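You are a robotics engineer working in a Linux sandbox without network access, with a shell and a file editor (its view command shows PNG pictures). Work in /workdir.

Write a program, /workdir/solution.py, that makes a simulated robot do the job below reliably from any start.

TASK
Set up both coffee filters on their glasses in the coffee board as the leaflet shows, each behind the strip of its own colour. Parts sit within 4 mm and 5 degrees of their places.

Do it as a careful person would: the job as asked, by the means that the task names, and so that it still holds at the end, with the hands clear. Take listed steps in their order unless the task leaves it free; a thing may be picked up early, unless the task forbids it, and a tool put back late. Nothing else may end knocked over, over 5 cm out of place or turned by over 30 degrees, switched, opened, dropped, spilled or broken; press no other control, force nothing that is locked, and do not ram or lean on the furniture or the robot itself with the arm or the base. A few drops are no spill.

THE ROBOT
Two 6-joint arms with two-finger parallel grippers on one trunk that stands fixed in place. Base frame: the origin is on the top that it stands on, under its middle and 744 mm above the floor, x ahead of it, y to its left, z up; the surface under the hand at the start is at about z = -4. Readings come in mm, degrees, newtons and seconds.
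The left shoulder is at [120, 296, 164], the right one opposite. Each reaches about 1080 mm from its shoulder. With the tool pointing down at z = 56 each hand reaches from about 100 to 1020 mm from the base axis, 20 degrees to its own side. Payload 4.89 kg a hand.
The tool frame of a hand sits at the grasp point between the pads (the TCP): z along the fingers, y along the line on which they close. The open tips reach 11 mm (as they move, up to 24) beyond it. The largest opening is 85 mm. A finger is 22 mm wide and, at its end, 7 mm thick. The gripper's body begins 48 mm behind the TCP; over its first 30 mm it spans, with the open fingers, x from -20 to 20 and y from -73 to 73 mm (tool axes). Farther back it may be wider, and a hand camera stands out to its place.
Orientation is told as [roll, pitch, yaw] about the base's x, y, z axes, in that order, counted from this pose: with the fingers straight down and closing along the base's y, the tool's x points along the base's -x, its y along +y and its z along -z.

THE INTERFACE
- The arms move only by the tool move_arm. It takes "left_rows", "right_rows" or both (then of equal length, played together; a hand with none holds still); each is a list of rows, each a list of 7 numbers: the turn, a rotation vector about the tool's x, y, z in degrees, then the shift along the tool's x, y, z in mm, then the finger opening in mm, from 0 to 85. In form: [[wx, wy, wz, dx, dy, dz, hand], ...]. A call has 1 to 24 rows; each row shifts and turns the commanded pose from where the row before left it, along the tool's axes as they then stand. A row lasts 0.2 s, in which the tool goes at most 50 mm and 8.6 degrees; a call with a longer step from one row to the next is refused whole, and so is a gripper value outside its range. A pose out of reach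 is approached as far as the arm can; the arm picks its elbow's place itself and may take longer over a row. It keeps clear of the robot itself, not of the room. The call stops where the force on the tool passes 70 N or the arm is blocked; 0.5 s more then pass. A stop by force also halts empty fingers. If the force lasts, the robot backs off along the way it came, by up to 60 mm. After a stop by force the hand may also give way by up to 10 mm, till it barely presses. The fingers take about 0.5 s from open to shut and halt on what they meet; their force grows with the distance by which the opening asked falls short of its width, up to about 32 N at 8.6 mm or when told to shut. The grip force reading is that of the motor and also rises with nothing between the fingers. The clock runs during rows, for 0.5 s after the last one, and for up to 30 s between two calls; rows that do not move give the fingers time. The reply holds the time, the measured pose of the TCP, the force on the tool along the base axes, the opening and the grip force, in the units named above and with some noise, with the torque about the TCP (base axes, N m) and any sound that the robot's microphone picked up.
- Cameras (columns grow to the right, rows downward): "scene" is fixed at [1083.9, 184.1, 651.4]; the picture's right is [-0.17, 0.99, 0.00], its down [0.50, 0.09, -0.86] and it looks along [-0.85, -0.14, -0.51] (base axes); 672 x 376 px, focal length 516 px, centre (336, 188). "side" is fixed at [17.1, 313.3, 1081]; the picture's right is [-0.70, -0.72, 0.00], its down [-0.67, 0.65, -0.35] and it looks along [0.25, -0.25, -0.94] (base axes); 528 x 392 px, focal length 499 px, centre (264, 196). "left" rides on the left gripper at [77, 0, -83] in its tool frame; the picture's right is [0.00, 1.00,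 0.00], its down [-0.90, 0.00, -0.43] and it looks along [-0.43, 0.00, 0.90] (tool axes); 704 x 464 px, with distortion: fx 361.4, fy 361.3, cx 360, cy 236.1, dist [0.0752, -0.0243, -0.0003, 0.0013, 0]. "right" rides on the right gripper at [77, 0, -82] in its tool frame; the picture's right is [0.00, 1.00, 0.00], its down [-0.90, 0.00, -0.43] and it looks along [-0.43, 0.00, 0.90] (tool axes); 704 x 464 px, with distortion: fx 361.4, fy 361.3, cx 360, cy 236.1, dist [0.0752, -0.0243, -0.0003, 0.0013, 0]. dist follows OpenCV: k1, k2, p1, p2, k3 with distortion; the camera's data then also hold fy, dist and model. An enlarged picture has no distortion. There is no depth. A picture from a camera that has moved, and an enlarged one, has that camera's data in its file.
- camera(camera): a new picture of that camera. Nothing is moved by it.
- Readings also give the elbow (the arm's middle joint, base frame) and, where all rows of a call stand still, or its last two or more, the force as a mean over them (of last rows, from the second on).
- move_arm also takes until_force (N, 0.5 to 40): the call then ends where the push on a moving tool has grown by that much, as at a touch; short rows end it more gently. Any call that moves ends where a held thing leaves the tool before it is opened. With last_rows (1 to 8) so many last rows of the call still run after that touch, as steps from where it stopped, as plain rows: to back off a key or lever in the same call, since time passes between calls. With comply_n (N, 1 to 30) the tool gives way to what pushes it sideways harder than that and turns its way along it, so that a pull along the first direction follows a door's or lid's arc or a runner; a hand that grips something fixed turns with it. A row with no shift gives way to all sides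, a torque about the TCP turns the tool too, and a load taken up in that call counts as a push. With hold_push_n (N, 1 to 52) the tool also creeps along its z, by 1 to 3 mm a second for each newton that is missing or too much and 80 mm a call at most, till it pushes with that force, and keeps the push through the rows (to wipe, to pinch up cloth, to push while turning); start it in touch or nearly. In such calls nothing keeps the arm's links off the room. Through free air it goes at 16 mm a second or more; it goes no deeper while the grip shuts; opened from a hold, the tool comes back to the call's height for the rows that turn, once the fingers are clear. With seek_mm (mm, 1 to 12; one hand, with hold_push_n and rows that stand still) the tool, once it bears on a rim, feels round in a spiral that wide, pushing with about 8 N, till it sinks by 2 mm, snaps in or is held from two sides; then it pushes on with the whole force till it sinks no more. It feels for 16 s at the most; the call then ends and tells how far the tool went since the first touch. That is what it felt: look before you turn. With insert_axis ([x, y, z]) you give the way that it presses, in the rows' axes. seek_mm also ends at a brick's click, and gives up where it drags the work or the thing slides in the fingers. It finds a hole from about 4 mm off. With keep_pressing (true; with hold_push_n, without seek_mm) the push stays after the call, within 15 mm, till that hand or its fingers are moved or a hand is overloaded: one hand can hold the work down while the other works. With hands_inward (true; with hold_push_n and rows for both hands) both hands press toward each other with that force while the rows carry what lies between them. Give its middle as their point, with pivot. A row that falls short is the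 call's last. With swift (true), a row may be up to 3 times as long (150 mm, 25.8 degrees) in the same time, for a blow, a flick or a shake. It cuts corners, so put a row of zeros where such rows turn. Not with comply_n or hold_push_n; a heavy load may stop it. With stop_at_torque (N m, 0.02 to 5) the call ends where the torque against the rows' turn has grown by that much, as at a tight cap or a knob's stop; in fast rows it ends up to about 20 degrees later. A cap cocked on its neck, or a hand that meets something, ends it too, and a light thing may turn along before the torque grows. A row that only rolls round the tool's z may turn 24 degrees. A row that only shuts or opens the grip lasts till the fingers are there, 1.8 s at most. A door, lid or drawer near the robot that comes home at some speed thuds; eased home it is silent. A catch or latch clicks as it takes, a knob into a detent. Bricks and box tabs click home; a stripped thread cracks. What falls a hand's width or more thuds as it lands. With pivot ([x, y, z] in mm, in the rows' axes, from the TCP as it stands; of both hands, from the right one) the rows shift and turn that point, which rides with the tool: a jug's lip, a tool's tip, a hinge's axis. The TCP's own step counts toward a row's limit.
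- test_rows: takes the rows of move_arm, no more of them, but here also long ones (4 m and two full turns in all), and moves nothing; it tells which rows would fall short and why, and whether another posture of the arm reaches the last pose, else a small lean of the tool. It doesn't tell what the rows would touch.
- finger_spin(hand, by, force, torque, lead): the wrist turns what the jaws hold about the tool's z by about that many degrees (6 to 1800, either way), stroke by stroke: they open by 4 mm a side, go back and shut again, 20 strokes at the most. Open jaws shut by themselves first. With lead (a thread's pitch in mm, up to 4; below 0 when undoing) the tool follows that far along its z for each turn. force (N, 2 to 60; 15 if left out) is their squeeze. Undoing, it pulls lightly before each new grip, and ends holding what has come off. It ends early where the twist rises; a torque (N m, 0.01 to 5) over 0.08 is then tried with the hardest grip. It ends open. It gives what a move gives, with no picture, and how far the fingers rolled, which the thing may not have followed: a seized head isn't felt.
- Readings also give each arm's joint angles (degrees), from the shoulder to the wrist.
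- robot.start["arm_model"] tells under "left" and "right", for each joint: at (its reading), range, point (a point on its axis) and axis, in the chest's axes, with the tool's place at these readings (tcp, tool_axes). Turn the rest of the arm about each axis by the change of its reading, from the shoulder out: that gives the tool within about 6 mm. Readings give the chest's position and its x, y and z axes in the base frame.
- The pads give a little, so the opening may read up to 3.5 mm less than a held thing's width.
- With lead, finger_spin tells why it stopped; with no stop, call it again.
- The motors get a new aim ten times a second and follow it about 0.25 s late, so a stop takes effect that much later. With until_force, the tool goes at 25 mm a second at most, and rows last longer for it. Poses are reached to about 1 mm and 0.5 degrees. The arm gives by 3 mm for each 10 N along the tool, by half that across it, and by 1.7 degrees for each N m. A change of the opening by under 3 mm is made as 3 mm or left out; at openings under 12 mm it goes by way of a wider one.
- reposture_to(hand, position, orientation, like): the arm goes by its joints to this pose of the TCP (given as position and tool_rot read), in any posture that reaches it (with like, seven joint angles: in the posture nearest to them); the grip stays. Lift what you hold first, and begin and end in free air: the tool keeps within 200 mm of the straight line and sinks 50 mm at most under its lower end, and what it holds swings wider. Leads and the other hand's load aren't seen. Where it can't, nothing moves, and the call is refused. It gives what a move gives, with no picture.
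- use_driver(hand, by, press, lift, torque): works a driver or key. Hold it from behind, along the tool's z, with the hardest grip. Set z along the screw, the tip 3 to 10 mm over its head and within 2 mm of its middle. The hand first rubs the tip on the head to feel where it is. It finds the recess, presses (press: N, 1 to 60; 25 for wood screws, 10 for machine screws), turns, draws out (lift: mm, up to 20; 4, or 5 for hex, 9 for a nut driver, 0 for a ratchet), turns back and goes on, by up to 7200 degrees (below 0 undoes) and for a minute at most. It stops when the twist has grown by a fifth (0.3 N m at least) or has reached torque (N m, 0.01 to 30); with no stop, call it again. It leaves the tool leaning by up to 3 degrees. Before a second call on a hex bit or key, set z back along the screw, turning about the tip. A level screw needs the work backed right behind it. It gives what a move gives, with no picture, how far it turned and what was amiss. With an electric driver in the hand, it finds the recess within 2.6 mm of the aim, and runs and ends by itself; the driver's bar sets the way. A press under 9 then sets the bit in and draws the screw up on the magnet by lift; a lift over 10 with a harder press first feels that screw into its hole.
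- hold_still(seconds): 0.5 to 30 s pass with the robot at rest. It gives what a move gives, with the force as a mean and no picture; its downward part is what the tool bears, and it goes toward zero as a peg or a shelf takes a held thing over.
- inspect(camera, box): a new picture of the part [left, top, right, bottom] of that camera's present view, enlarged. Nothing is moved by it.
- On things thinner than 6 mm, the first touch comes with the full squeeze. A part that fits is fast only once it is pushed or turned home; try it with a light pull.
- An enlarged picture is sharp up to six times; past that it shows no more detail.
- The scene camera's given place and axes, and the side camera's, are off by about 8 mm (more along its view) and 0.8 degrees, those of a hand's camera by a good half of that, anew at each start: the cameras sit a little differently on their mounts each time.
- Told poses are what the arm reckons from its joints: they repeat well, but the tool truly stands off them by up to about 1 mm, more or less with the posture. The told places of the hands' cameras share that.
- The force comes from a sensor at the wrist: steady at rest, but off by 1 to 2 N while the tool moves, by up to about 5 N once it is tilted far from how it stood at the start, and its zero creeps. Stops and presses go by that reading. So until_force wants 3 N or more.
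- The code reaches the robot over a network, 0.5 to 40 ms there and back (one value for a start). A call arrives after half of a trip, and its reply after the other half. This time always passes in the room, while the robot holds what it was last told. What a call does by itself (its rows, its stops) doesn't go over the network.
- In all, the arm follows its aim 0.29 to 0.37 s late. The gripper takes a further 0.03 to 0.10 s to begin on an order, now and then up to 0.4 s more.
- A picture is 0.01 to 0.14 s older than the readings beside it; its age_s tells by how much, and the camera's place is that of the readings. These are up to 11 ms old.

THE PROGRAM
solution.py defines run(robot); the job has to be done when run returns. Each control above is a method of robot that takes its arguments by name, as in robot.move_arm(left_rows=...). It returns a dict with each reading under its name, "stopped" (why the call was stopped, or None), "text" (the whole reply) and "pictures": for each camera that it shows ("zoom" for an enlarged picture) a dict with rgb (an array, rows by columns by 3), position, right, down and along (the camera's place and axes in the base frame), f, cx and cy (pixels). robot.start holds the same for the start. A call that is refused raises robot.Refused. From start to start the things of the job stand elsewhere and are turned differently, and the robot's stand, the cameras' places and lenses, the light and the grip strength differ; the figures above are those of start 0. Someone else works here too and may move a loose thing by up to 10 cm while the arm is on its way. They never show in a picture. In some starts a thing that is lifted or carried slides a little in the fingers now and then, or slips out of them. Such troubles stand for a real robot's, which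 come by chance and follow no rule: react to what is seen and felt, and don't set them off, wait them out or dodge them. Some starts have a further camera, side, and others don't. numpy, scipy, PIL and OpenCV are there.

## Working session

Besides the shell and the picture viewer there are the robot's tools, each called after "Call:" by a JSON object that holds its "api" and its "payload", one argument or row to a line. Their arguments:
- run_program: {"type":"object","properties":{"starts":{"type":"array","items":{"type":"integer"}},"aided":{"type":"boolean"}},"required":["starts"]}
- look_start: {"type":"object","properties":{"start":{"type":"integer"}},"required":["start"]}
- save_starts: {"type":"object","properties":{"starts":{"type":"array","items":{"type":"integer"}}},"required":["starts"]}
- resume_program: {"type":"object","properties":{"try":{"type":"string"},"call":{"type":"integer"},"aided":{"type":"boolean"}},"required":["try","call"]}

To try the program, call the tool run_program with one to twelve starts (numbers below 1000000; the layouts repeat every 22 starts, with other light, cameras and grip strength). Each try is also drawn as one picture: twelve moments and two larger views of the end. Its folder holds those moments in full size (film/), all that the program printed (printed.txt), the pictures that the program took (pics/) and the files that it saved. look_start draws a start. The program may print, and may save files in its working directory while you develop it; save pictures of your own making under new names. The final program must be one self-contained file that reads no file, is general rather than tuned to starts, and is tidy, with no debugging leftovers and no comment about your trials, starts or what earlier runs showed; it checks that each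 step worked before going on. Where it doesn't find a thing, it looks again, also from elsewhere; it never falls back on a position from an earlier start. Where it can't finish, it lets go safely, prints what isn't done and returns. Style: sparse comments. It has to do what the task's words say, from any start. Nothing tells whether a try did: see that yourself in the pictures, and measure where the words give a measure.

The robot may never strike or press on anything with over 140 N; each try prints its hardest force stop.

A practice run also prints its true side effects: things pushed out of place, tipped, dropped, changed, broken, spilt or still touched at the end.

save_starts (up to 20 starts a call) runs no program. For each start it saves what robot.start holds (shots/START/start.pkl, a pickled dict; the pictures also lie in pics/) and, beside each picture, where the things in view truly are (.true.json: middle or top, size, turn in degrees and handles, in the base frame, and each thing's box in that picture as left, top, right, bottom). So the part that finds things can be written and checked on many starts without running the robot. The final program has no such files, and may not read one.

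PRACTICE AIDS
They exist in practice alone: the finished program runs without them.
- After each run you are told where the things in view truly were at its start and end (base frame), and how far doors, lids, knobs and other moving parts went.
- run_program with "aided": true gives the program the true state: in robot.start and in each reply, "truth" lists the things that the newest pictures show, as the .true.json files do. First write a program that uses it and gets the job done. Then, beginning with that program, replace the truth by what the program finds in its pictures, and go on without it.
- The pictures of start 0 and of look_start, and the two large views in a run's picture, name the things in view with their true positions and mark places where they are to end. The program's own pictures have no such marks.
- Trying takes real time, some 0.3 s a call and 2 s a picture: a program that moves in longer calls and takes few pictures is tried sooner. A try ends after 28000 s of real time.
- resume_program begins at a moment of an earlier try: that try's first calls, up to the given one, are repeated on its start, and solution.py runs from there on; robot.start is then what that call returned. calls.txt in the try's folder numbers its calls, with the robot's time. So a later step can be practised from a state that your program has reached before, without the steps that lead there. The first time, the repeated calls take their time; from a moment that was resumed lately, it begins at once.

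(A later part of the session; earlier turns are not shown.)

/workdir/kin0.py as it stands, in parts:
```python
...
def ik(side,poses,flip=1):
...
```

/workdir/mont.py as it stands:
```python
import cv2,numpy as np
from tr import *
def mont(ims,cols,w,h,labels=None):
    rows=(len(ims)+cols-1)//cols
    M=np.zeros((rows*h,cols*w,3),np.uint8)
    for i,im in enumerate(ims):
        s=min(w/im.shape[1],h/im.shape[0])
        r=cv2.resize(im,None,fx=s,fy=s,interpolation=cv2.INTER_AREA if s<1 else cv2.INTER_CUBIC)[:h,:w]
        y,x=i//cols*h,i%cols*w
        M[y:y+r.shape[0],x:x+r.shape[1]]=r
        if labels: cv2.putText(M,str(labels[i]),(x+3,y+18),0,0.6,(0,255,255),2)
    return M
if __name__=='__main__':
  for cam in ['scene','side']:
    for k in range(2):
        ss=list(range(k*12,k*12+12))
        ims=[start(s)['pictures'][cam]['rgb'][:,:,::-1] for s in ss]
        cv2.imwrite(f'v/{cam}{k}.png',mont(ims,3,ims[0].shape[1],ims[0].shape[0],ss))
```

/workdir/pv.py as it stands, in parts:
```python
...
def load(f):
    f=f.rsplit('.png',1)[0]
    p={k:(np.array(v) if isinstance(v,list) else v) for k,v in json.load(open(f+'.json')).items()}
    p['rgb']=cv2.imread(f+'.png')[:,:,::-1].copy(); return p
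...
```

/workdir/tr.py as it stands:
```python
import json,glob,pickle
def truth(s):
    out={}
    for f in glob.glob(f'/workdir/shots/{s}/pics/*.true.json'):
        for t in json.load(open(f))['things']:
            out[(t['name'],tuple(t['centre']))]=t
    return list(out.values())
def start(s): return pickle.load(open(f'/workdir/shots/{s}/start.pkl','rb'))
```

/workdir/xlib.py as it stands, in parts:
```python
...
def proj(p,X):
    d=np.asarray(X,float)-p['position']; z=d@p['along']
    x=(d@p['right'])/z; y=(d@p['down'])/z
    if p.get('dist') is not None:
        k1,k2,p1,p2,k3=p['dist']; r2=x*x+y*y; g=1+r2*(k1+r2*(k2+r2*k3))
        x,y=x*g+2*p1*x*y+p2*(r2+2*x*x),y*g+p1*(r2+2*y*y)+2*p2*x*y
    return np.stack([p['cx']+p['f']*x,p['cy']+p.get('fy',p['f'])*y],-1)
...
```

Call:
{"api": "run_program", "payload": {
  "starts": [1],
  "aided": true
}}

```text
start 1: the program ran to its end; ended at 19 s after 606 calls; force stops 0; side effects: none; picture: runs/009_start1/film.png
truly, at the start (base frame, mm): coffee glass middle [249.0, 225.0, 33.0], turned -47.0 degrees; silver filter plate middle [135.0, -275.0, 6.0], turned 121.0 degrees; silver filter chamber middle [395.0, 290.0, 23.0], turned -64.0 degrees; silver filter press middle [399.0, -157.0, 11.0], turned -19.0 degrees; silver filter lid middle [241.0, 327.0, 9.0], turned 105.0 degrees; coffee glass middle [431.0, -45.0, 33.0], turned -57.0 degrees; gold filter plate middle [376.0, 108.0, 6.0], turned -110.0 degrees; gold filter chamber middle [516.0, -266.0, 23.0], turned -153.0 degrees; gold filter press middle [93.0, 215.0, 11.0], turned -162.0 degrees; gold filter lid middle [325.0, -324.0, 9.0], turned -145.0 degrees; coffee filter leaflet middle [586.0, 53.0, 128.0], turned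 -77.0 degrees; coffee board middle [242.0, -19.0, 6.0], turned -80.0 degrees
truly, at the end (base frame, mm): coffee glass middle [249.0, 225.0, 33.0], turned -47.0 degrees; silver filter plate middle [135.0, -275.0, 6.0], turned 121.0 degrees; silver filter chamber middle [395.0, 290.0, 23.0], turned -64.0 degrees; silver filter press middle [399.0, -157.0, 11.0], turned -19.0 degrees; silver filter lid middle [241.0, 327.0, 9.0], turned 105.0 degrees; coffee glass middle [431.0, -45.0, 33.0], turned -57.0 degrees; gold filter plate middle [376.0, 108.0, 6.0], turned -110.0 degrees; gold filter chamber middle [516.0, -266.0, 23.0], turned -153.0 degrees; gold filter press middle [93.0, 215.0, 11.0], turned -162.0 degrees; gold filter lid middle [325.0, -324.0, 9.0], turned -145.0 degrees; coffee filter leaflet middle [586.0, 53.0, 128.0], turned -77.0 degrees; coffee board middle [242.0, -19.0, 6.0], turned -80.0 degrees
right -> [ 400. -200.  350.] at [400.3, -200.4, 349.9] [0.3, 0.0, -0.1] F [-0.1, -0.3, 0.2] gap 85.3 0.0 t 1.8  
right -> [ 400. -200.  350.] at [400.3, -199.5, 349.6] [-0.2, 20.3, 40.0] F [-0.2, -0.7, 1.1] gap 85.3 0.0 t 4.0  
[18.3, -2.1, 0.0, 89.2, 68.1, 97.6, -20.4] [[ 18.1  -2.4  -0.   89.4  68.3  97.3 -20.7]]
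right -> [ 380. -250.  320.] at [380.1, -249.8, 319.9] [-0.1, -24.8, -69.9] F [-0.1, -1.7, 1.2] gap 85.3 0.1 t 8.0  
[22.8, -17.1, 0.0, 111.2, 92.8, 114.8, 93.0] [[ 22.9 -17.1  -0.  111.2  92.8 115.   93.2]]
right -> [ 400. -200.  350.] at [399.6, -200.2, 349.5] [-0.1, -0.2, -0.1] F [-0.7, -0.6, 0.1] gap 85.3 0.0 t 11.0  
[13.6, -15.0, 0.0, 102.6, 87.6, 90.2, 13.8] [[ 13.6 -14.9  -0.  102.4  87.5  90.   13.6]]
left -> [420. 380. 350.] at [420.0, 379.9, 350.5] [0.0, 19.9, 39.9] F [-0.1, -0.1, 0.2] gap 85.3 0.1 t 13.2  
[-20.2, -11.4, 0.0, 97.1, 66.8, 83.4, 18.6] [[-20.2 -11.4  -0.   97.1  66.8  83.4  18.7]]
left -> [420. 400. 350.] at [419.6, 400.2, 350.1] [0.0, 0.0, 0.2] F [0.2, 0.1, -0.7] gap 85.3 0.0 t 15.3  
[-18.7, -21.6, 0.0, 106.8, 85.2, 90.0, -18.5] [[-18.6 -21.5  -0.  106.7  85.2  90.  -18.6]]
time 80.75205492973328 600
```

```bash
cd /workdir; ls runs/009_start1; cat > an3.py <<'E'
from xlib import *
exec(open('kin0.py').read())
import re,collections
out=pickle.load(open('runs/009_start1/probe.pkl','rb'))
print(collections.Counter(re.sub(r'-?[\d.]+(, )?','',o[5]) for o in out))
def seg(a,b):
    t=np.linspace(0,1,60)[:,None]
    A=a[0][0]+(a[1][0]-a[0][0])*t;B=b[0][0]+(b[1][0]-b[0][0])*t
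    return np.linalg.norm(A[:,None]-B,axis=-1).min()-a[2]-b[2]
other=ik(1,np.array([[420,400,350,0,0.]]))[1]
A=lambda *v:np.array([v],float)
fixed={'pole':(A(-15,0,100),A(-200,0,960),20),'br':(A(-110,0,95),A(45,0,95),25),'pb':(A(0,0,0),A(0,0,20),55)}
fixed.update({'o_'+k:v for k,v in other.items()})
res=[]
for k,far,p,yaw,tilt,txt in out:
    m=re.search(r'\(row (\d+): (.*?); short by ([\d.]+)',txt)
    if m:
        row=int(m[1])
        if row<3: continue
        P=far+(p-far)*(row-2)/20; why=m[2][:40]+' '+m[3]
    else: P=p; why='OK'
    q,c,D,L=ik(-1,np.array([[*P,yaw,tilt]]))
    ds=[(round(seg(c[a],c[b])),a,b) for a in ['w1','w2','w3','gr','cam','box','kn','f1','f2'] for b in ['base','sh','ua0','ua']]
    ds+=[(round(seg(c[a],c['fa'])),a,'fa') for a in ['gr','cam','box','kn','sh','base']]
    ds+=[(round(seg(c[a],fixed[b])),a,b) for a in c for b in fixed]
    ds.sort()
    res.append((k,why=='OK',ds[0][1:],ds[0][0],f'{k} {why} {P.round()} {yaw:.0f} {tilt} D{D[0]:.0f} L{L[0]:.0f} {q[0].round().astype(int).tolist()} {ds[:2]}'))
res.sort()
pickle.dump(res,open('res3.pkl','wb'))
n=collections.Counter()
for r in res:
    n[r[:3]]+=1
    if (not r[1] and n[r[:3]]%3==1) or (r[1] and n[r[:3]]<=2 and r[3]<30): print(r[4].replace("'",'').replace('  ',' '))
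E
python3 an3.py
```

```text
calls.txt
film
film.png
pics
printed.txt
probe.pkl
solution.py
Counter({'every row is in reach': 156, "right hand would fall short: row  (row : the arm would meet the robot's body; short by  mm and  degrees; no clear posture reaches the last pose from here; it does with the tool turned by [] degrees about the base axes)": 98, 'right hand would fall short: row  (row : the arm would meet the other arm; short by  mm and  degrees; no clear posture reaches the last pose from here)': 83, "right hand would fall short: row  (row : the arm would meet the robot's body; short by  mm and  degrees; another posture of the arm reaches the last pose)": 79, 'right hand would fall short: row  (row : the arm would meet the other arm; short by  mm and  degrees; no clear posture reaches the last pose from here; it does with the tool turned by [] degrees about the base axes)': 53, "right hand would fall short: row  (row : the arm would meet the robot's body; short by  mm and  degrees; no clear posture reaches the last pose from here)": 46, 'right hand would fall short: row  (row : the arm would meet the other arm; short by  mm and  degrees; another posture of the arm reaches the last pose)': 29, 'right hand would fall short: row  (row : joint  at its end ( is at the shoulder); short by  mm and  degrees; another posture of the arm reaches the last pose)': 27, 'right hand would fall short: row  (row : joint  at its end ( is at the shoulder); short by  mm and  degrees; no clear posture reaches the last pose from here; it does with the tool turned by [] degrees about the base axes)': 19, 'right hand would fall short: row  (row : joint  at its end ( is at the shoulder); short by  mm and  degrees; no clear posture reaches the last pose from here)': 9, 'right hand would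 fall short: row  (row : the arm is stretched; short by  mm and  degrees; another posture of the arm reaches the last pose)': 1})
0 the arm would meet the robots body 8.0 [ 85. -618.  52.] 8 -30 D234 L178 [-149, -32, 0, 155, 96, 78, -159] [(9, box, ua0), (23, kn, ua0)]
0 joint 6 at its end (1 is at the shoulder 7.0 [ 216. -543.  34.] 92 -30 D293 L216 [-84, -13, 0, 150, 107, 88, -177] [(68, box, ua0), (78, box, ua)]
0 the arm would meet the robots body 6.0 [ 80. -97. 17.] -98 15 D261 L142 [57, -3, 0, 161, 171, 84, 156] [(22, cam, br), (28, f1, pb)]
0 the arm would meet the robots body 8.0 [ -79. -264.  23.] 35 30 D229 L149 [64, -27, 0, 160, 106, 76, 26] [(-5, cam, ua0), (18, cam, ua)]
0 the arm would meet the robots body 4.0 [ 225. -543.  54.] -127 15 D215 L162 [-92, -41, 0, 158, 104, 82, 34] [(0, cam, ua0), (22, cam, ua)]
0 the arm would meet the robots body 7.0 [ -95. -260.  33.] 30 30 D226 L151 [66, -30, 0, 159, 104, 73, 33] [(8, cam, ua0), (28, kn, ua0)]
0 the arm would meet the robots body 5.0 [ 243. -362.  51.] -44 30 D271 L208 [-35, -21, 0, 151, 100, 86, 8] [(10, cam, ua0), (22, cam, ua)]
0 the arm would meet the robots body 6.0 [ 283. -413.  56.] -34 0 D223 L155 [-35, -37, 0, 159, 122, 90, -1] [(13, cam, ua0), (24, cam, ua)]
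0 the arm would meet the robots body 10.0 [ 65. -265.  47.] 113 15 D214 L148 [56, -40, 0, 160, 111, 102, -56] [(19, cam, ua0), (25, cam, sh)]
0 the arm would meet the robots body 9.0 [ 196. -241.  44.] 36 0 D225 L147 [16, -34, 0, 160, 126, 90, -20] [(22, cam, ua0), (30, w1, sh)]
0 the arm would meet the robots body 10.0 [ 258. -421.  69.] -129 0 D198 L155 [-43, -50, 0, 159, 109, 90, 86] [(16, kn, ua0), (17, el, pole)]
0 the arm would meet the robots body 9.0 [ 256. -313.  62.] 100 -15 D212 L162 [-27, -43, 0, 158, 105, 78, -128] [(21, kn, ua0), (31, kn, ua)]
0 the arm would meet the robots body 7.0 [ 118. -227.  70.] -41 0 D202 L156 [32, -48, 0, 158, 110, 90, 73] [(22, kn, ua0), (34, kn, ua)]
0 the arm would meet the robots body 8.0 [ 261. -448.  64.] 72 0 D203 L152 [-49, -47, 0, 159, 112, 90, -122] [(31, kn, ua0), (32, el, pole)]
0 the arm would meet the robots body 10.0 [ 188. -649.  35.] 50 15 D247 L139 [-80, -16, 0, 161, 155, 101, -131] [(28, w1, sh), (28, w2, ua)]
0 the arm would meet the robots body 10.0 [ 290. -466.  33.] 59 0 D235 L145 [-46, -27, 0, 160, 133, 90, -105] [(30, w1, sh), (32, sh, fa)]
0 the arm would meet the robots body 9.0 [ 349. -409.  51.] 145 15 D243 L142 [-22, -19, 0, 160, 156, 93, -167] [(30, w1, sh), (31, w2, ua)]
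0 the arm would meet the robots body 8.0 [ 70. -658.  30.] -108 0 D239 L145 [-122, -25, 0, 160, 135, 90, -14] [(31, w1, sh), (33, sh, fa)]
0 the arm would meet the robots body 9.0 [ 23. -187.  33.] 115 0 D236 L146 [64, -27, 0, 160, 133, 90, -51] [(31, w1, sh), (33, sh, fa)]
0 the arm would meet the robots body 9.0 [ 245. -577.  24.] -126 0 D243 L145 [-74, -22, 0, 160, 138, 90, 52] [(31, w1, sh), (33, sh, fa)]
0 the arm would meet the robots body 7.0 [ 244. -643.  52.] 90 15 D244 L144 [-75, -19, 0, 160, 156, 94, -165] [(32, w1, sh), (33, w2, ua)]
0 the arm would meet the robots body 9.0 [ 209. -188.  59.] -90 15 D226 L148 [12, -33, 0, 160, 129, 75, 103] [(32, w1, sh), (34, sh, fa)]
0 the arm would meet the robots body 7.0 [ 93. -187.  37.] 133 0 D236 L148 [47, -28, 0, 160, 132, 90, -86] [(33, w1, sh), (35, sh, fa)]
0 the arm would meet the robots body 7.0 [ 290. -365.  35.] 143 0 D237 L148 [-21, -27, 0, 160, 133, 90, -164] [(33, w1, sh), (35, sh, fa)]
0 the arm would meet the robots body 8.0 [ 304. -420.  25.] -64 0 D244 L146 [-33, -22, 0, 160, 138, 90, 31] [(33, w1, sh), (35, sh, fa)]
0 the arm would meet the robots body 5.0 [ 243. -569.  37.] -95 0 D236 L149 [-74, -28, 0, 160, 132, 90, 21] [(34, w1, sh), (36, sh, fa)]
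0 the arm would meet the robots body 6.0 [ 296. -471.  29.] 6 0 D242 L147 [-46, -24, 0, 160, 136, 90, -52] [(34, w1, sh), (36, sh, fa)]
0 the arm would meet the robots body 7.0 [ 219. -235.  26.] 58 0 D244 L147 [16, -22, 0, 160, 138, 90, -42] [(34, w1, sh), (36, sh, fa)]
0 the arm would meet the robots body 4.0 [ 276. -645.  46.] -54 -15 D250 L146 [-77, -16, 0, 160, 158, 84, -22] [(35, w1, sh), (35, w2, ua)]
0 the arm would meet the robots body 6.0 [ 140. -186.  23.] 126 0 D247 L148 [38, -20, 0, 160, 139, 90, -88] [(35, w1, sh), (37, sh, fa)]
0 the arm would meet the robots body 4.0 [ 304. -394.  28.] 41 0 D245 L150 [-27, -22, 0, 159, 137, 90, -68] [(36, w1, sh), (38, sh, fa)]
0 the arm would meet the robots body 7.0 [ 115. -155.  16.] -36 15 D251 L148 [33, -17, 0, 160, 137, 76, 68] [(36, w1, sh), (37, w2, ua)]
0 the arm would meet the robots body 4.0 [ 263. -562.  26.] 65 0 D247 L150 [-68, -21, 0, 159, 138, 90, -133] [(37, w1, sh), (38, sh, fa)]
0 the arm would meet the robots body 4.0 [ 147. -182.  17.] -60 0 D254 L149 [38, -17, 0, 159, 143, 90, 98] [(38, w1, sh), (38, w2, ua)]
0 the arm would meet the robots body 9.0 [ 331. -499.  18.] -75 -15 D255 L137 [-36, -6, 0, 161, 167, 99, 38] [(26, w2, ua), (28, w2, ua0)]
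0 the arm would meet the robots body 4.0 [ 251. -235.  32.] -32 -30 D265 L144 [40, -2, 0, 160, 168, 118, 70] [(32, w2, ua), (34, w2, ua0)]
0 the arm would meet the robots body 8.0 [ 144. -735.  38.] -125 -30 D264 L143 [-85, 6, 0, 160, 190, 109, 36] [(33, w2, ua), (33, w2, ua0)]
0 the arm would meet the robots body 7.0 [ 208. -728.  59.] -103 -30 D259 L145 [-78, -1, 0, 160, 187, 102, 22] [(35, w2, ua), (35, w2, ua0)]
0 the arm would meet the robots body 6.0 [ 215. -263.  43.] -47 -30 D257 L147 [42, -13, 0, 160, 147, 120, 89] [(36, w2, ua), (37, w1, sh)]
0 OK [ 193. -292.  24.] 149 -30 D244 L167 [-18, -23, 0, 157, 105, 83, -168] [(21, box, ua0), (34, box, ua)]
0 OK [ 234. -543.  46.] -100 15 D246 L178 [-82, -29, 0, 155, 112, 85, 18] [(12, cam, ua0), (27, cam, ua)]
0 OK [ 79. -627.  36.] -125 15 D259 L181 [-125, -24, 0, 155, 116, 90, 0] [(21, cam, ua0), (31, cam, ua)]
1 the arm would meet the robots body 5.0 [-93. -50. 35.] 109 0 D400 L299 [93, 5, 0, 137, 142, 90, -17] [(-19, box, br), (-15, kn, br)]
1 the arm would meet the robots body 7.0 [ 96. -30. 33.] -19 0 D392 L290 [65, 4, 0, 139, 143, 90, 84] [(-14, cam, br), (-4, cam, pole)]
1 the arm would meet the other arm 8.0 [180. 173. 38.] -99 0 D605 L504 [66, 28, 0, 104, 132, 90, 165] [(6, cam, o_ua0), (19, gr, o_ua0)]
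1 the arm would meet the robots body 8.0 [ 80. -50. 62.] -28 0 D370 L283 [66, -3, 0, 140, 136, 90, 93] [(-7, cam, pole), (14, kn, br)]
1 joint 6 at its end (1 is at the shoulder 8.0 [127. -35. 68.] -117 0 D391 L304 [60, -1, 0, 137, 135, 90, 177] [(0, f1, br), (1, kn, br)]
1 the arm would meet the robots body 10.0 [ 52. -67. 30.] -103 0 D353 L251 [69, -1, 0, 144, 144, 90, 172] [(-11, f1, pb), (-5, cam, br)]
1 the arm would meet the robots body 8.0 [ 62. -54. 62.] 28 0 D366 L278 [68, -4, 0, 140, 136, 90, 41] [(-31, f2, br), (-19, kn, br)]
1 the arm would meet the robots body 4.0 [75. 68. 37.] 108 0 D488 L387 [72, 15, 0, 124, 139, 90, -36] [(-4, f2, pb), (4, kn, br)]
1 the arm would meet the robots body 7.0 [97. 27. 37.] 126 0 D449 L348 [68, 11, 0, 130, 140, 90, -58] [(-38, kn, br), (-26, f2, br)]
1 the arm would meet the robots body 5.0 [-77. -44. 15.] 34 0 D400 L293 [90, 8, 0, 138, 147, 90, 56] [(-27, kn, br), (-25, box, br)]
1 the arm would meet the robots body 4.0 [101. 15. 28.] -106 0 D437 L333 [67, 11, 0, 132, 143, 90, 173] [(-16, kn, br), (-6, f1, pb)]
1 joint 6 at its end (1 is at the shoulder 6.0 [133. -45. 44.] -118 0 D382 L285 [59, 1, 0, 139, 141, 90, 177] [(-3, kn, br), (6, f1, br)]
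1 OK [91. -9. 16.] 148 0 D412 L305 [67, 10, 0, 136, 146, 90, -81] [(-27, box, br), (-17, gr, br)]
1 OK [ 95. -54. 28.] 145 0 D367 L265 [63, 2, 0, 142, 144, 90, -82] [(-8, box, br), (13, gr, br)]
1 OK [147. -13. 15.] -5 0 D417 L309 [59, 10, 0, 136, 146, 90, 64] [(-23, cam, br), (33, cam, pb)]
1 OK [126. -42. 34.] -13 0 D383 L283 [60, 3, 0, 140, 143, 90, 73] [(-6, cam, br), (26, cam, pole)]
1 OK [ 95. -62. 64.] -20 0 D359 L273 [62, -5, 0, 141, 136, 90, 83] [(13, cam, pole), (25, cam, br)]
1 OK [-162. -39.  68.] 145 0 D441 L352 [103, 6, 0, 129, 135, 90, -42] [(-16, f1, br), (-8, kn, br)]
1 OK [86. 40. 65.] -16 0 D461 L370 [70, 9, 0, 126, 135, 90, 86] [(-10, f1, br), (-6, kn, br)]
1 OK [-169. -39.  61.] -40 0 D444 L352 [103, 7, 0, 129, 136, 90, 144] [(-13, f2, br), (-12, kn, br)]
1 OK [98. -7. 64.] 118 0 D415 L325 [66, 3, 0, 133, 136, 90, -52] [(-5, f2, br), (-4, kn, br)]
1 OK [ 41. -73. 58.] 78 0 D348 L260 [70, -6, 0, 143, 137, 90, -8] [(6, f2, pb), (12, box, br)]
1 OK [-141. -25.  50.] -46 0 D443 L347 [99, 8, 0, 130, 138, 90, 145] [(-32, kn, br), (-25, f2, br)]
1 OK [-105. -54.  46.] -38 0 D401 L305 [95, 3, 0, 136, 140, 90, 133] [(-31, kn, br), (-27, f2, br)]
1 OK [-103. -76.  66.] 71 0 D381 L294 [95, -2, 0, 138, 136, 90, 23] [(19, w2, pole), (21, box, br)]
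2 the arm would meet the other arm 6.0 [167. 175. 51.] 116 0 D605 L507 [67, 26, 0, 103, 130, 90, -49] [(-12, box, o_ua0), (11, gr, o_ua0)]
2 the arm would meet the other arm 4.0 [136. 160. 46.] 91 0 D585 L485 [69, 25, 0, 107, 132, 90, -22] [(-6, box, o_ua0), (14, gr, o_ua0)]
2 the arm would meet the other arm 6.0 [156. 171. 48.] 83 0 D598 L499 [68, 26, 0, 105, 131, 90, -15] [(-3, box, o_ua0), (10, gr, o_ua0)]
2 the arm would meet the other arm 3.0 [117. 157. 60.] 62 0 D580 L484 [71, 23, 0, 107, 130, 90, 9] [(0, box, o_ua0), (14, gr, o_ua0)]
2 the arm would meet the other arm 4.0 [222. 220. 37.] 132 0 D660 L558 [64, 34, 0, 94, 128, 90, -68] [(8, box, o_ua0), (22, gr, o_ua0)]
2 the arm would meet the other arm 7.0 [233. 408. 22.] 4 0 D846 L742 [69, 59, 0, 50, 108, 90, 65] [(9, cam, o_base), (9, cam, o_sh)]
2 the arm would meet the other arm 7.0 [222. 388. 36.] -41 0 D824 L722 [69, 54, 0, 56, 110, 90, 111] [(20, cam, o_sh), (24, w2, o_ua)]
2 the arm would meet the other arm 6.0 [189. 139. 65.] -45 0 D574 L480 [64, 22, 0, 108, 130, 90, 108] [(-8, cam, o_ua0), (22, cam, o_ua)]
2 the arm would meet the other arm 5.0 [185. 200. 31.] -2 0 D632 L529 [66, 31, 0, 99, 130, 90, 68] [(-6, cam, o_ua0), (3, gr, o_ua0)]
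2 the arm would meet the other arm 3.0 [135. 117. 54.] -65 0 D542 L445 [68, 19, 0, 114, 133, 90, 133] [(-3, cam, o_ua0), (25, cam, o_ua)]
2 the arm would meet the other arm 4.0 [165. 131. 33.] -54 0 D561 L458 [65, 23, 0, 112, 135, 90, 120] [(-2, cam, o_ua0), (26, cam, o_ua)]
2 the arm would meet the other arm 4.0 [237. 361. 65.] -19 0 D800 L704 [68, 49, 0, 61, 110, 90, 87] [(1, cam, o_ua0), (21, cam, o_sh)]
2 the arm would meet the other arm 7.0 [ 98. 129. 19.] -76 0 D551 L445 [72, 24, 0, 114, 138, 90, 148] [(2, cam, o_ua0), (25, cam, o_ua)]
2 the arm would meet the other arm 7.0 [268. 242. 35.] 2 0 D694 L591 [61, 38, 0, 87, 125, 90, 60] [(4, cam, o_ua0), (28, cam, o_ua)]
2 the arm would meet the other arm 6.0 [282. 290. 61.] 1 0 D744 L647 [62, 42, 0, 75, 117, 90, 62] [(8, cam, o_ua0), (23, cam, o_ua)]
2 the arm would meet the other arm 7.0 [233. 391. 51.] -24 0 D829 L730 [69, 54, 0, 53, 108, 90, 92] [(13, cam, o_ua0), (14, cam, o_sh)]
2 the arm would meet the other arm 3.0 [278. 312. 36.] 26 0 D764 L662 [63, 46, 0, 72, 118, 90, 37] [(16, cam, o_ua0), (33, cam, o_ua)]
2 the arm would meet the other arm 6.0 [257. 384. 60.] 43 0 D828 L730 [67, 54, 0, 53, 107, 90, 24] [(17, cam, o_ua0), (28, cam, o_ua)]
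2 the arm would meet the other arm 7.0 [275. 333. 39.] -4 0 D783 L682 [64, 48, 0, 67, 115, 90, 68] [(21, cam, o_ua0), (33, cam, o_ua)]
2 the arm would meet the other arm 4.0 [141. 176. 22.] -24 0 D601 L496 [69, 29, 0, 105, 134, 90, 93] [(-1, gr, o_ua0), (1, cam, o_ua0)]
2 the arm would meet the other arm 3.0 [ 82. 161. 19.] 141 0 D581 L476 [75, 27, 0, 109, 136, 90, -67] [(13, gr, o_ua0), (18, w2, o_ua)]
2 joint 6 at its end (1 is at the shoulder 7.0 [218. 434. 48.] -106 0 D868 L768 [71, 61, 0, 40, 101, 90, 177] [(21, kn, o_base), (25, f1, o_base)]
2 the arm would meet the other arm 6.0 [196. 176. 65.] 50 0 D611 L516 [64, 26, 0, 102, 128, 90, 14] [(1, kn, o_ua0), (15, f2, o_ua0)]
2 the arm would meet the other arm 7.0 [159. 163. 70.] -7 0 D591 L498 [67, 23, 0, 105, 128, 90, 74] [(2, kn, o_ua0), (15, f2, o_ua0)]
2 the arm would meet the other arm 4.0 [ 86. 143. 63.] -19 0 D564 L469 [74, 21, 0, 110, 131, 90, 92] [(4, kn, o_ua0), (18, f2, o_ua0)]
2 the arm would meet the other arm 4.0 [237. 220. 66.] 69 0 D664 L569 [63, 32, 0, 92, 124, 90, -6] [(8, kn, o_ua0), (21, f2, o_ua0)]
2 the arm would meet the other arm 3.0 [ 88. 151. 42.] -10 0 D571 L471 [74, 24, 0, 110, 133, 90, 83] [(9, kn, o_ua0), (22, gr, o_ua0)]
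2 the arm would meet the other arm 3.0 [229. 235. 50.] 101 0 D677 L578 [64, 34, 0, 90, 125, 90, -36] [(13, kn, o_ua0), (24, gr, o_ua0)]
2 the arm would meet the other arm 7.0 [234. 231. 44.] 83 0 D674 L573 [64, 35, 0, 91, 126, 90, -19] [(15, kn, o_ua0), (30, gr, o_ua0)]
2 the arm would meet the other arm 4.0 [229. 381. 63.] -64 0 D818 L721 [69, 52, 0, 56, 108, 90, 133] [(20, kn, o_ua0), (33, f1, o_ua0)]
2 the arm would meet the other arm 7.0 [236. 281. 33.] 117 0 D723 L620 [65, 41, 0, 81, 122, 90, -52] [(23, kn, o_ua0), (26, gr, o_ua0)]
2 the arm would meet the other arm 4.0 [233. 375. 61.] 133 0 D813 L716 [68, 51, 0, 58, 109, 90, -65] [(26, kn, o_ua0), (37, kn, o_ua)]
2 the arm would meet the other arm 6.0 [240. 339. 31.] -85 0 D780 L677 [67, 48, 0, 68, 116, 90, 151] [(34, kn, o_ua0), (42, w2, o_ua)]
2 the arm would meet the other arm 4.0 [ 66. 161. 29.] -9 0 D581 L477 [76, 26, 0, 109, 135, 90, 85] [(15, w2, o_ua), (17, kn, o_ua0)]
2 the arm would meet the other arm 8.0 [228. 396. 29.] 107 0 D833 L730 [69, 56, 0, 53, 109, 90, -38] [(27, w2, o_ua), (28, kn, o_base)]
2 the arm would meet the other arm 4.0 [228. 344. 19.] 89 0 D782 L678 [68, 49, 0, 68, 117, 90, -21] [(26, w2, o_ua0), (28, w2, o_ua)]
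2 OK [131. 154. 60.] 119 0 D578 L482 [70, 23, 0, 108, 130, 90, -50] [(-2, box, o_ua0), (18, gr, o_ua0)]
2 OK [136. 151. 34.] 72 0 D576 L474 [69, 25, 0, 109, 134, 90, -3] [(12, box, o_ua0), (22, gr, o_ua0)]
2 OK [292. 267. 61.] -10 0 D725 L628 [61, 39, 0, 80, 119, 90, 71] [(18, cam, o_ua0), (34, cam, o_ua)]
2 OK [151. 158. 27.] 40 0 D585 L481 [68, 27, 0, 108, 135, 90, 28] [(20, gr, o_ua0), (22, kn, o_ua0)]
2 OK [237. 209. 58.] -110 0 D654 L557 [62, 31, 0, 94, 125, 90, 172] [(16, kn, o_ua0), (30, f1, o_ua0)]
2 OK [257. 245. 53.] -106 0 D694 L595 [62, 36, 0, 87, 123, 90, 168] [(25, kn, o_ua0), (39, f1, o_ua0)]
```

```bash
cd /workdir; cat > an4.py <<'E'
from pv import *
from tr import *
from mont import mont
import os,glob
def chroma(rgb,s=1.5):
    L=np.log(cv2.GaussianBlur(rgb.astype(np.float32),(0,0),s)+4)
    return np.stack([L[...,1]-L[...,0],L[...,1]-L[...,2]],-1)
for f in sorted(glob.glob('runs/008_start15/pics/*left.png'))[::3]+sorted(glob.glob('runs/007_start0/pics/0[01]*[tm].png')):
    p=load(f); c=chroma(p['rgb']).reshape(-1,2); m=(c[:,0]>.1)&(c[:,1]>.1)
    print(f[-14:],np.median(c[m],0).round(2),np.median(p['rgb'].reshape(-1,3)[m],0))
ims=[]
for s in (0,3,9,13,16,19,440053,550054,660055,123459,11,6):
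    p=start(s)['pictures']['scene']; c=chroma(p['rgb'])
    g=np.stack(np.meshgrid(np.arange(0,450,10),np.arange(-350,350,10),[-5]),-1).reshape(-1,3)
    uv=proj(p,g).astype(int); ok=(uv>=0).all(1)&(uv<[672,376]).all(1); v=c[uv[ok,1],uv[ok,0]]
    d=np.linalg.norm(v[::5,None]-v,axis=-1); m=v[::5][(d<.05).sum(1).argmax()]
    print(s,m.round(2))
    e=c-m
    vis=np.clip(np.stack([128-e[...,1]*400,128+0*e[...,0],128-e[...,0]*400],-1),0,255).astype(np.uint8)
    vis[...,1]=np.where(np.linalg.norm(e,axis=-1)<.13,200,60)
    ims+=[p['rgb'][:,:,::-1],vis]
cv2.imwrite('v/a.png',mont(ims,4,504,282))
E
python3 an4.py
```

```text
s/000_left.png [0.19 0.32] [ 91. 112.  79.]
s/021_left.png [0.21 0.34] [78. 96. 68.]
s/031_left.png [0.21 0.33] [ 86. 107.  76.]
s/046_left.png [0.2  0.35] [ 86. 107.  74.]
s/056_left.png [0.21 0.33] [ 93. 116.  82.]
s/071_left.png [0.21 0.34] [ 90. 112.  79.]
s/081_left.png [0.21 0.33] [ 93. 116.  81.]
s/097_left.png [0.21 0.34] [ 85. 106.  75.]
s/106_left.png [0.21 0.33] [ 86. 108.  76.]
s/121_left.png [0.21 0.34] [ 86. 107.  75.]
s/130_left.png [0.21 0.33] [ 91. 113.  79.]
s/000_left.png [0.16 0.22] [109. 128. 102.]
/000_right.png [0.2  0.32] [103. 127.  91.]
/003_right.png [0.21 0.33] [ 96. 119.  84.]
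s/004_zoom.png [0.15 0.29] [111. 129.  96.]
/006_right.png [0.2  0.32] [ 96. 119.  85.]
/009_right.png [0.21 0.33] [101. 126.  88.]
/011_right.png [0.21 0.33] [100. 125.  88.]
/013_right.png [0.21 0.34] [ 96. 121.  84.]
/016_right.png [0.2  0.35] [ 93. 115.  81.]
0 [0.17 0.28]
3 [0.06 0.15]
9 [0.11 0.24]
13 [0.17 0.34]
16 [0.03 0.15]
19 [0.12 0.16]
440053 [0.13 0.21]
550054 [0.06 0.17]
660055 [0.19 0.28]
123459 [0.17 0.23]
11 [0.09 0.19]
6 [0.09 0.12]
```

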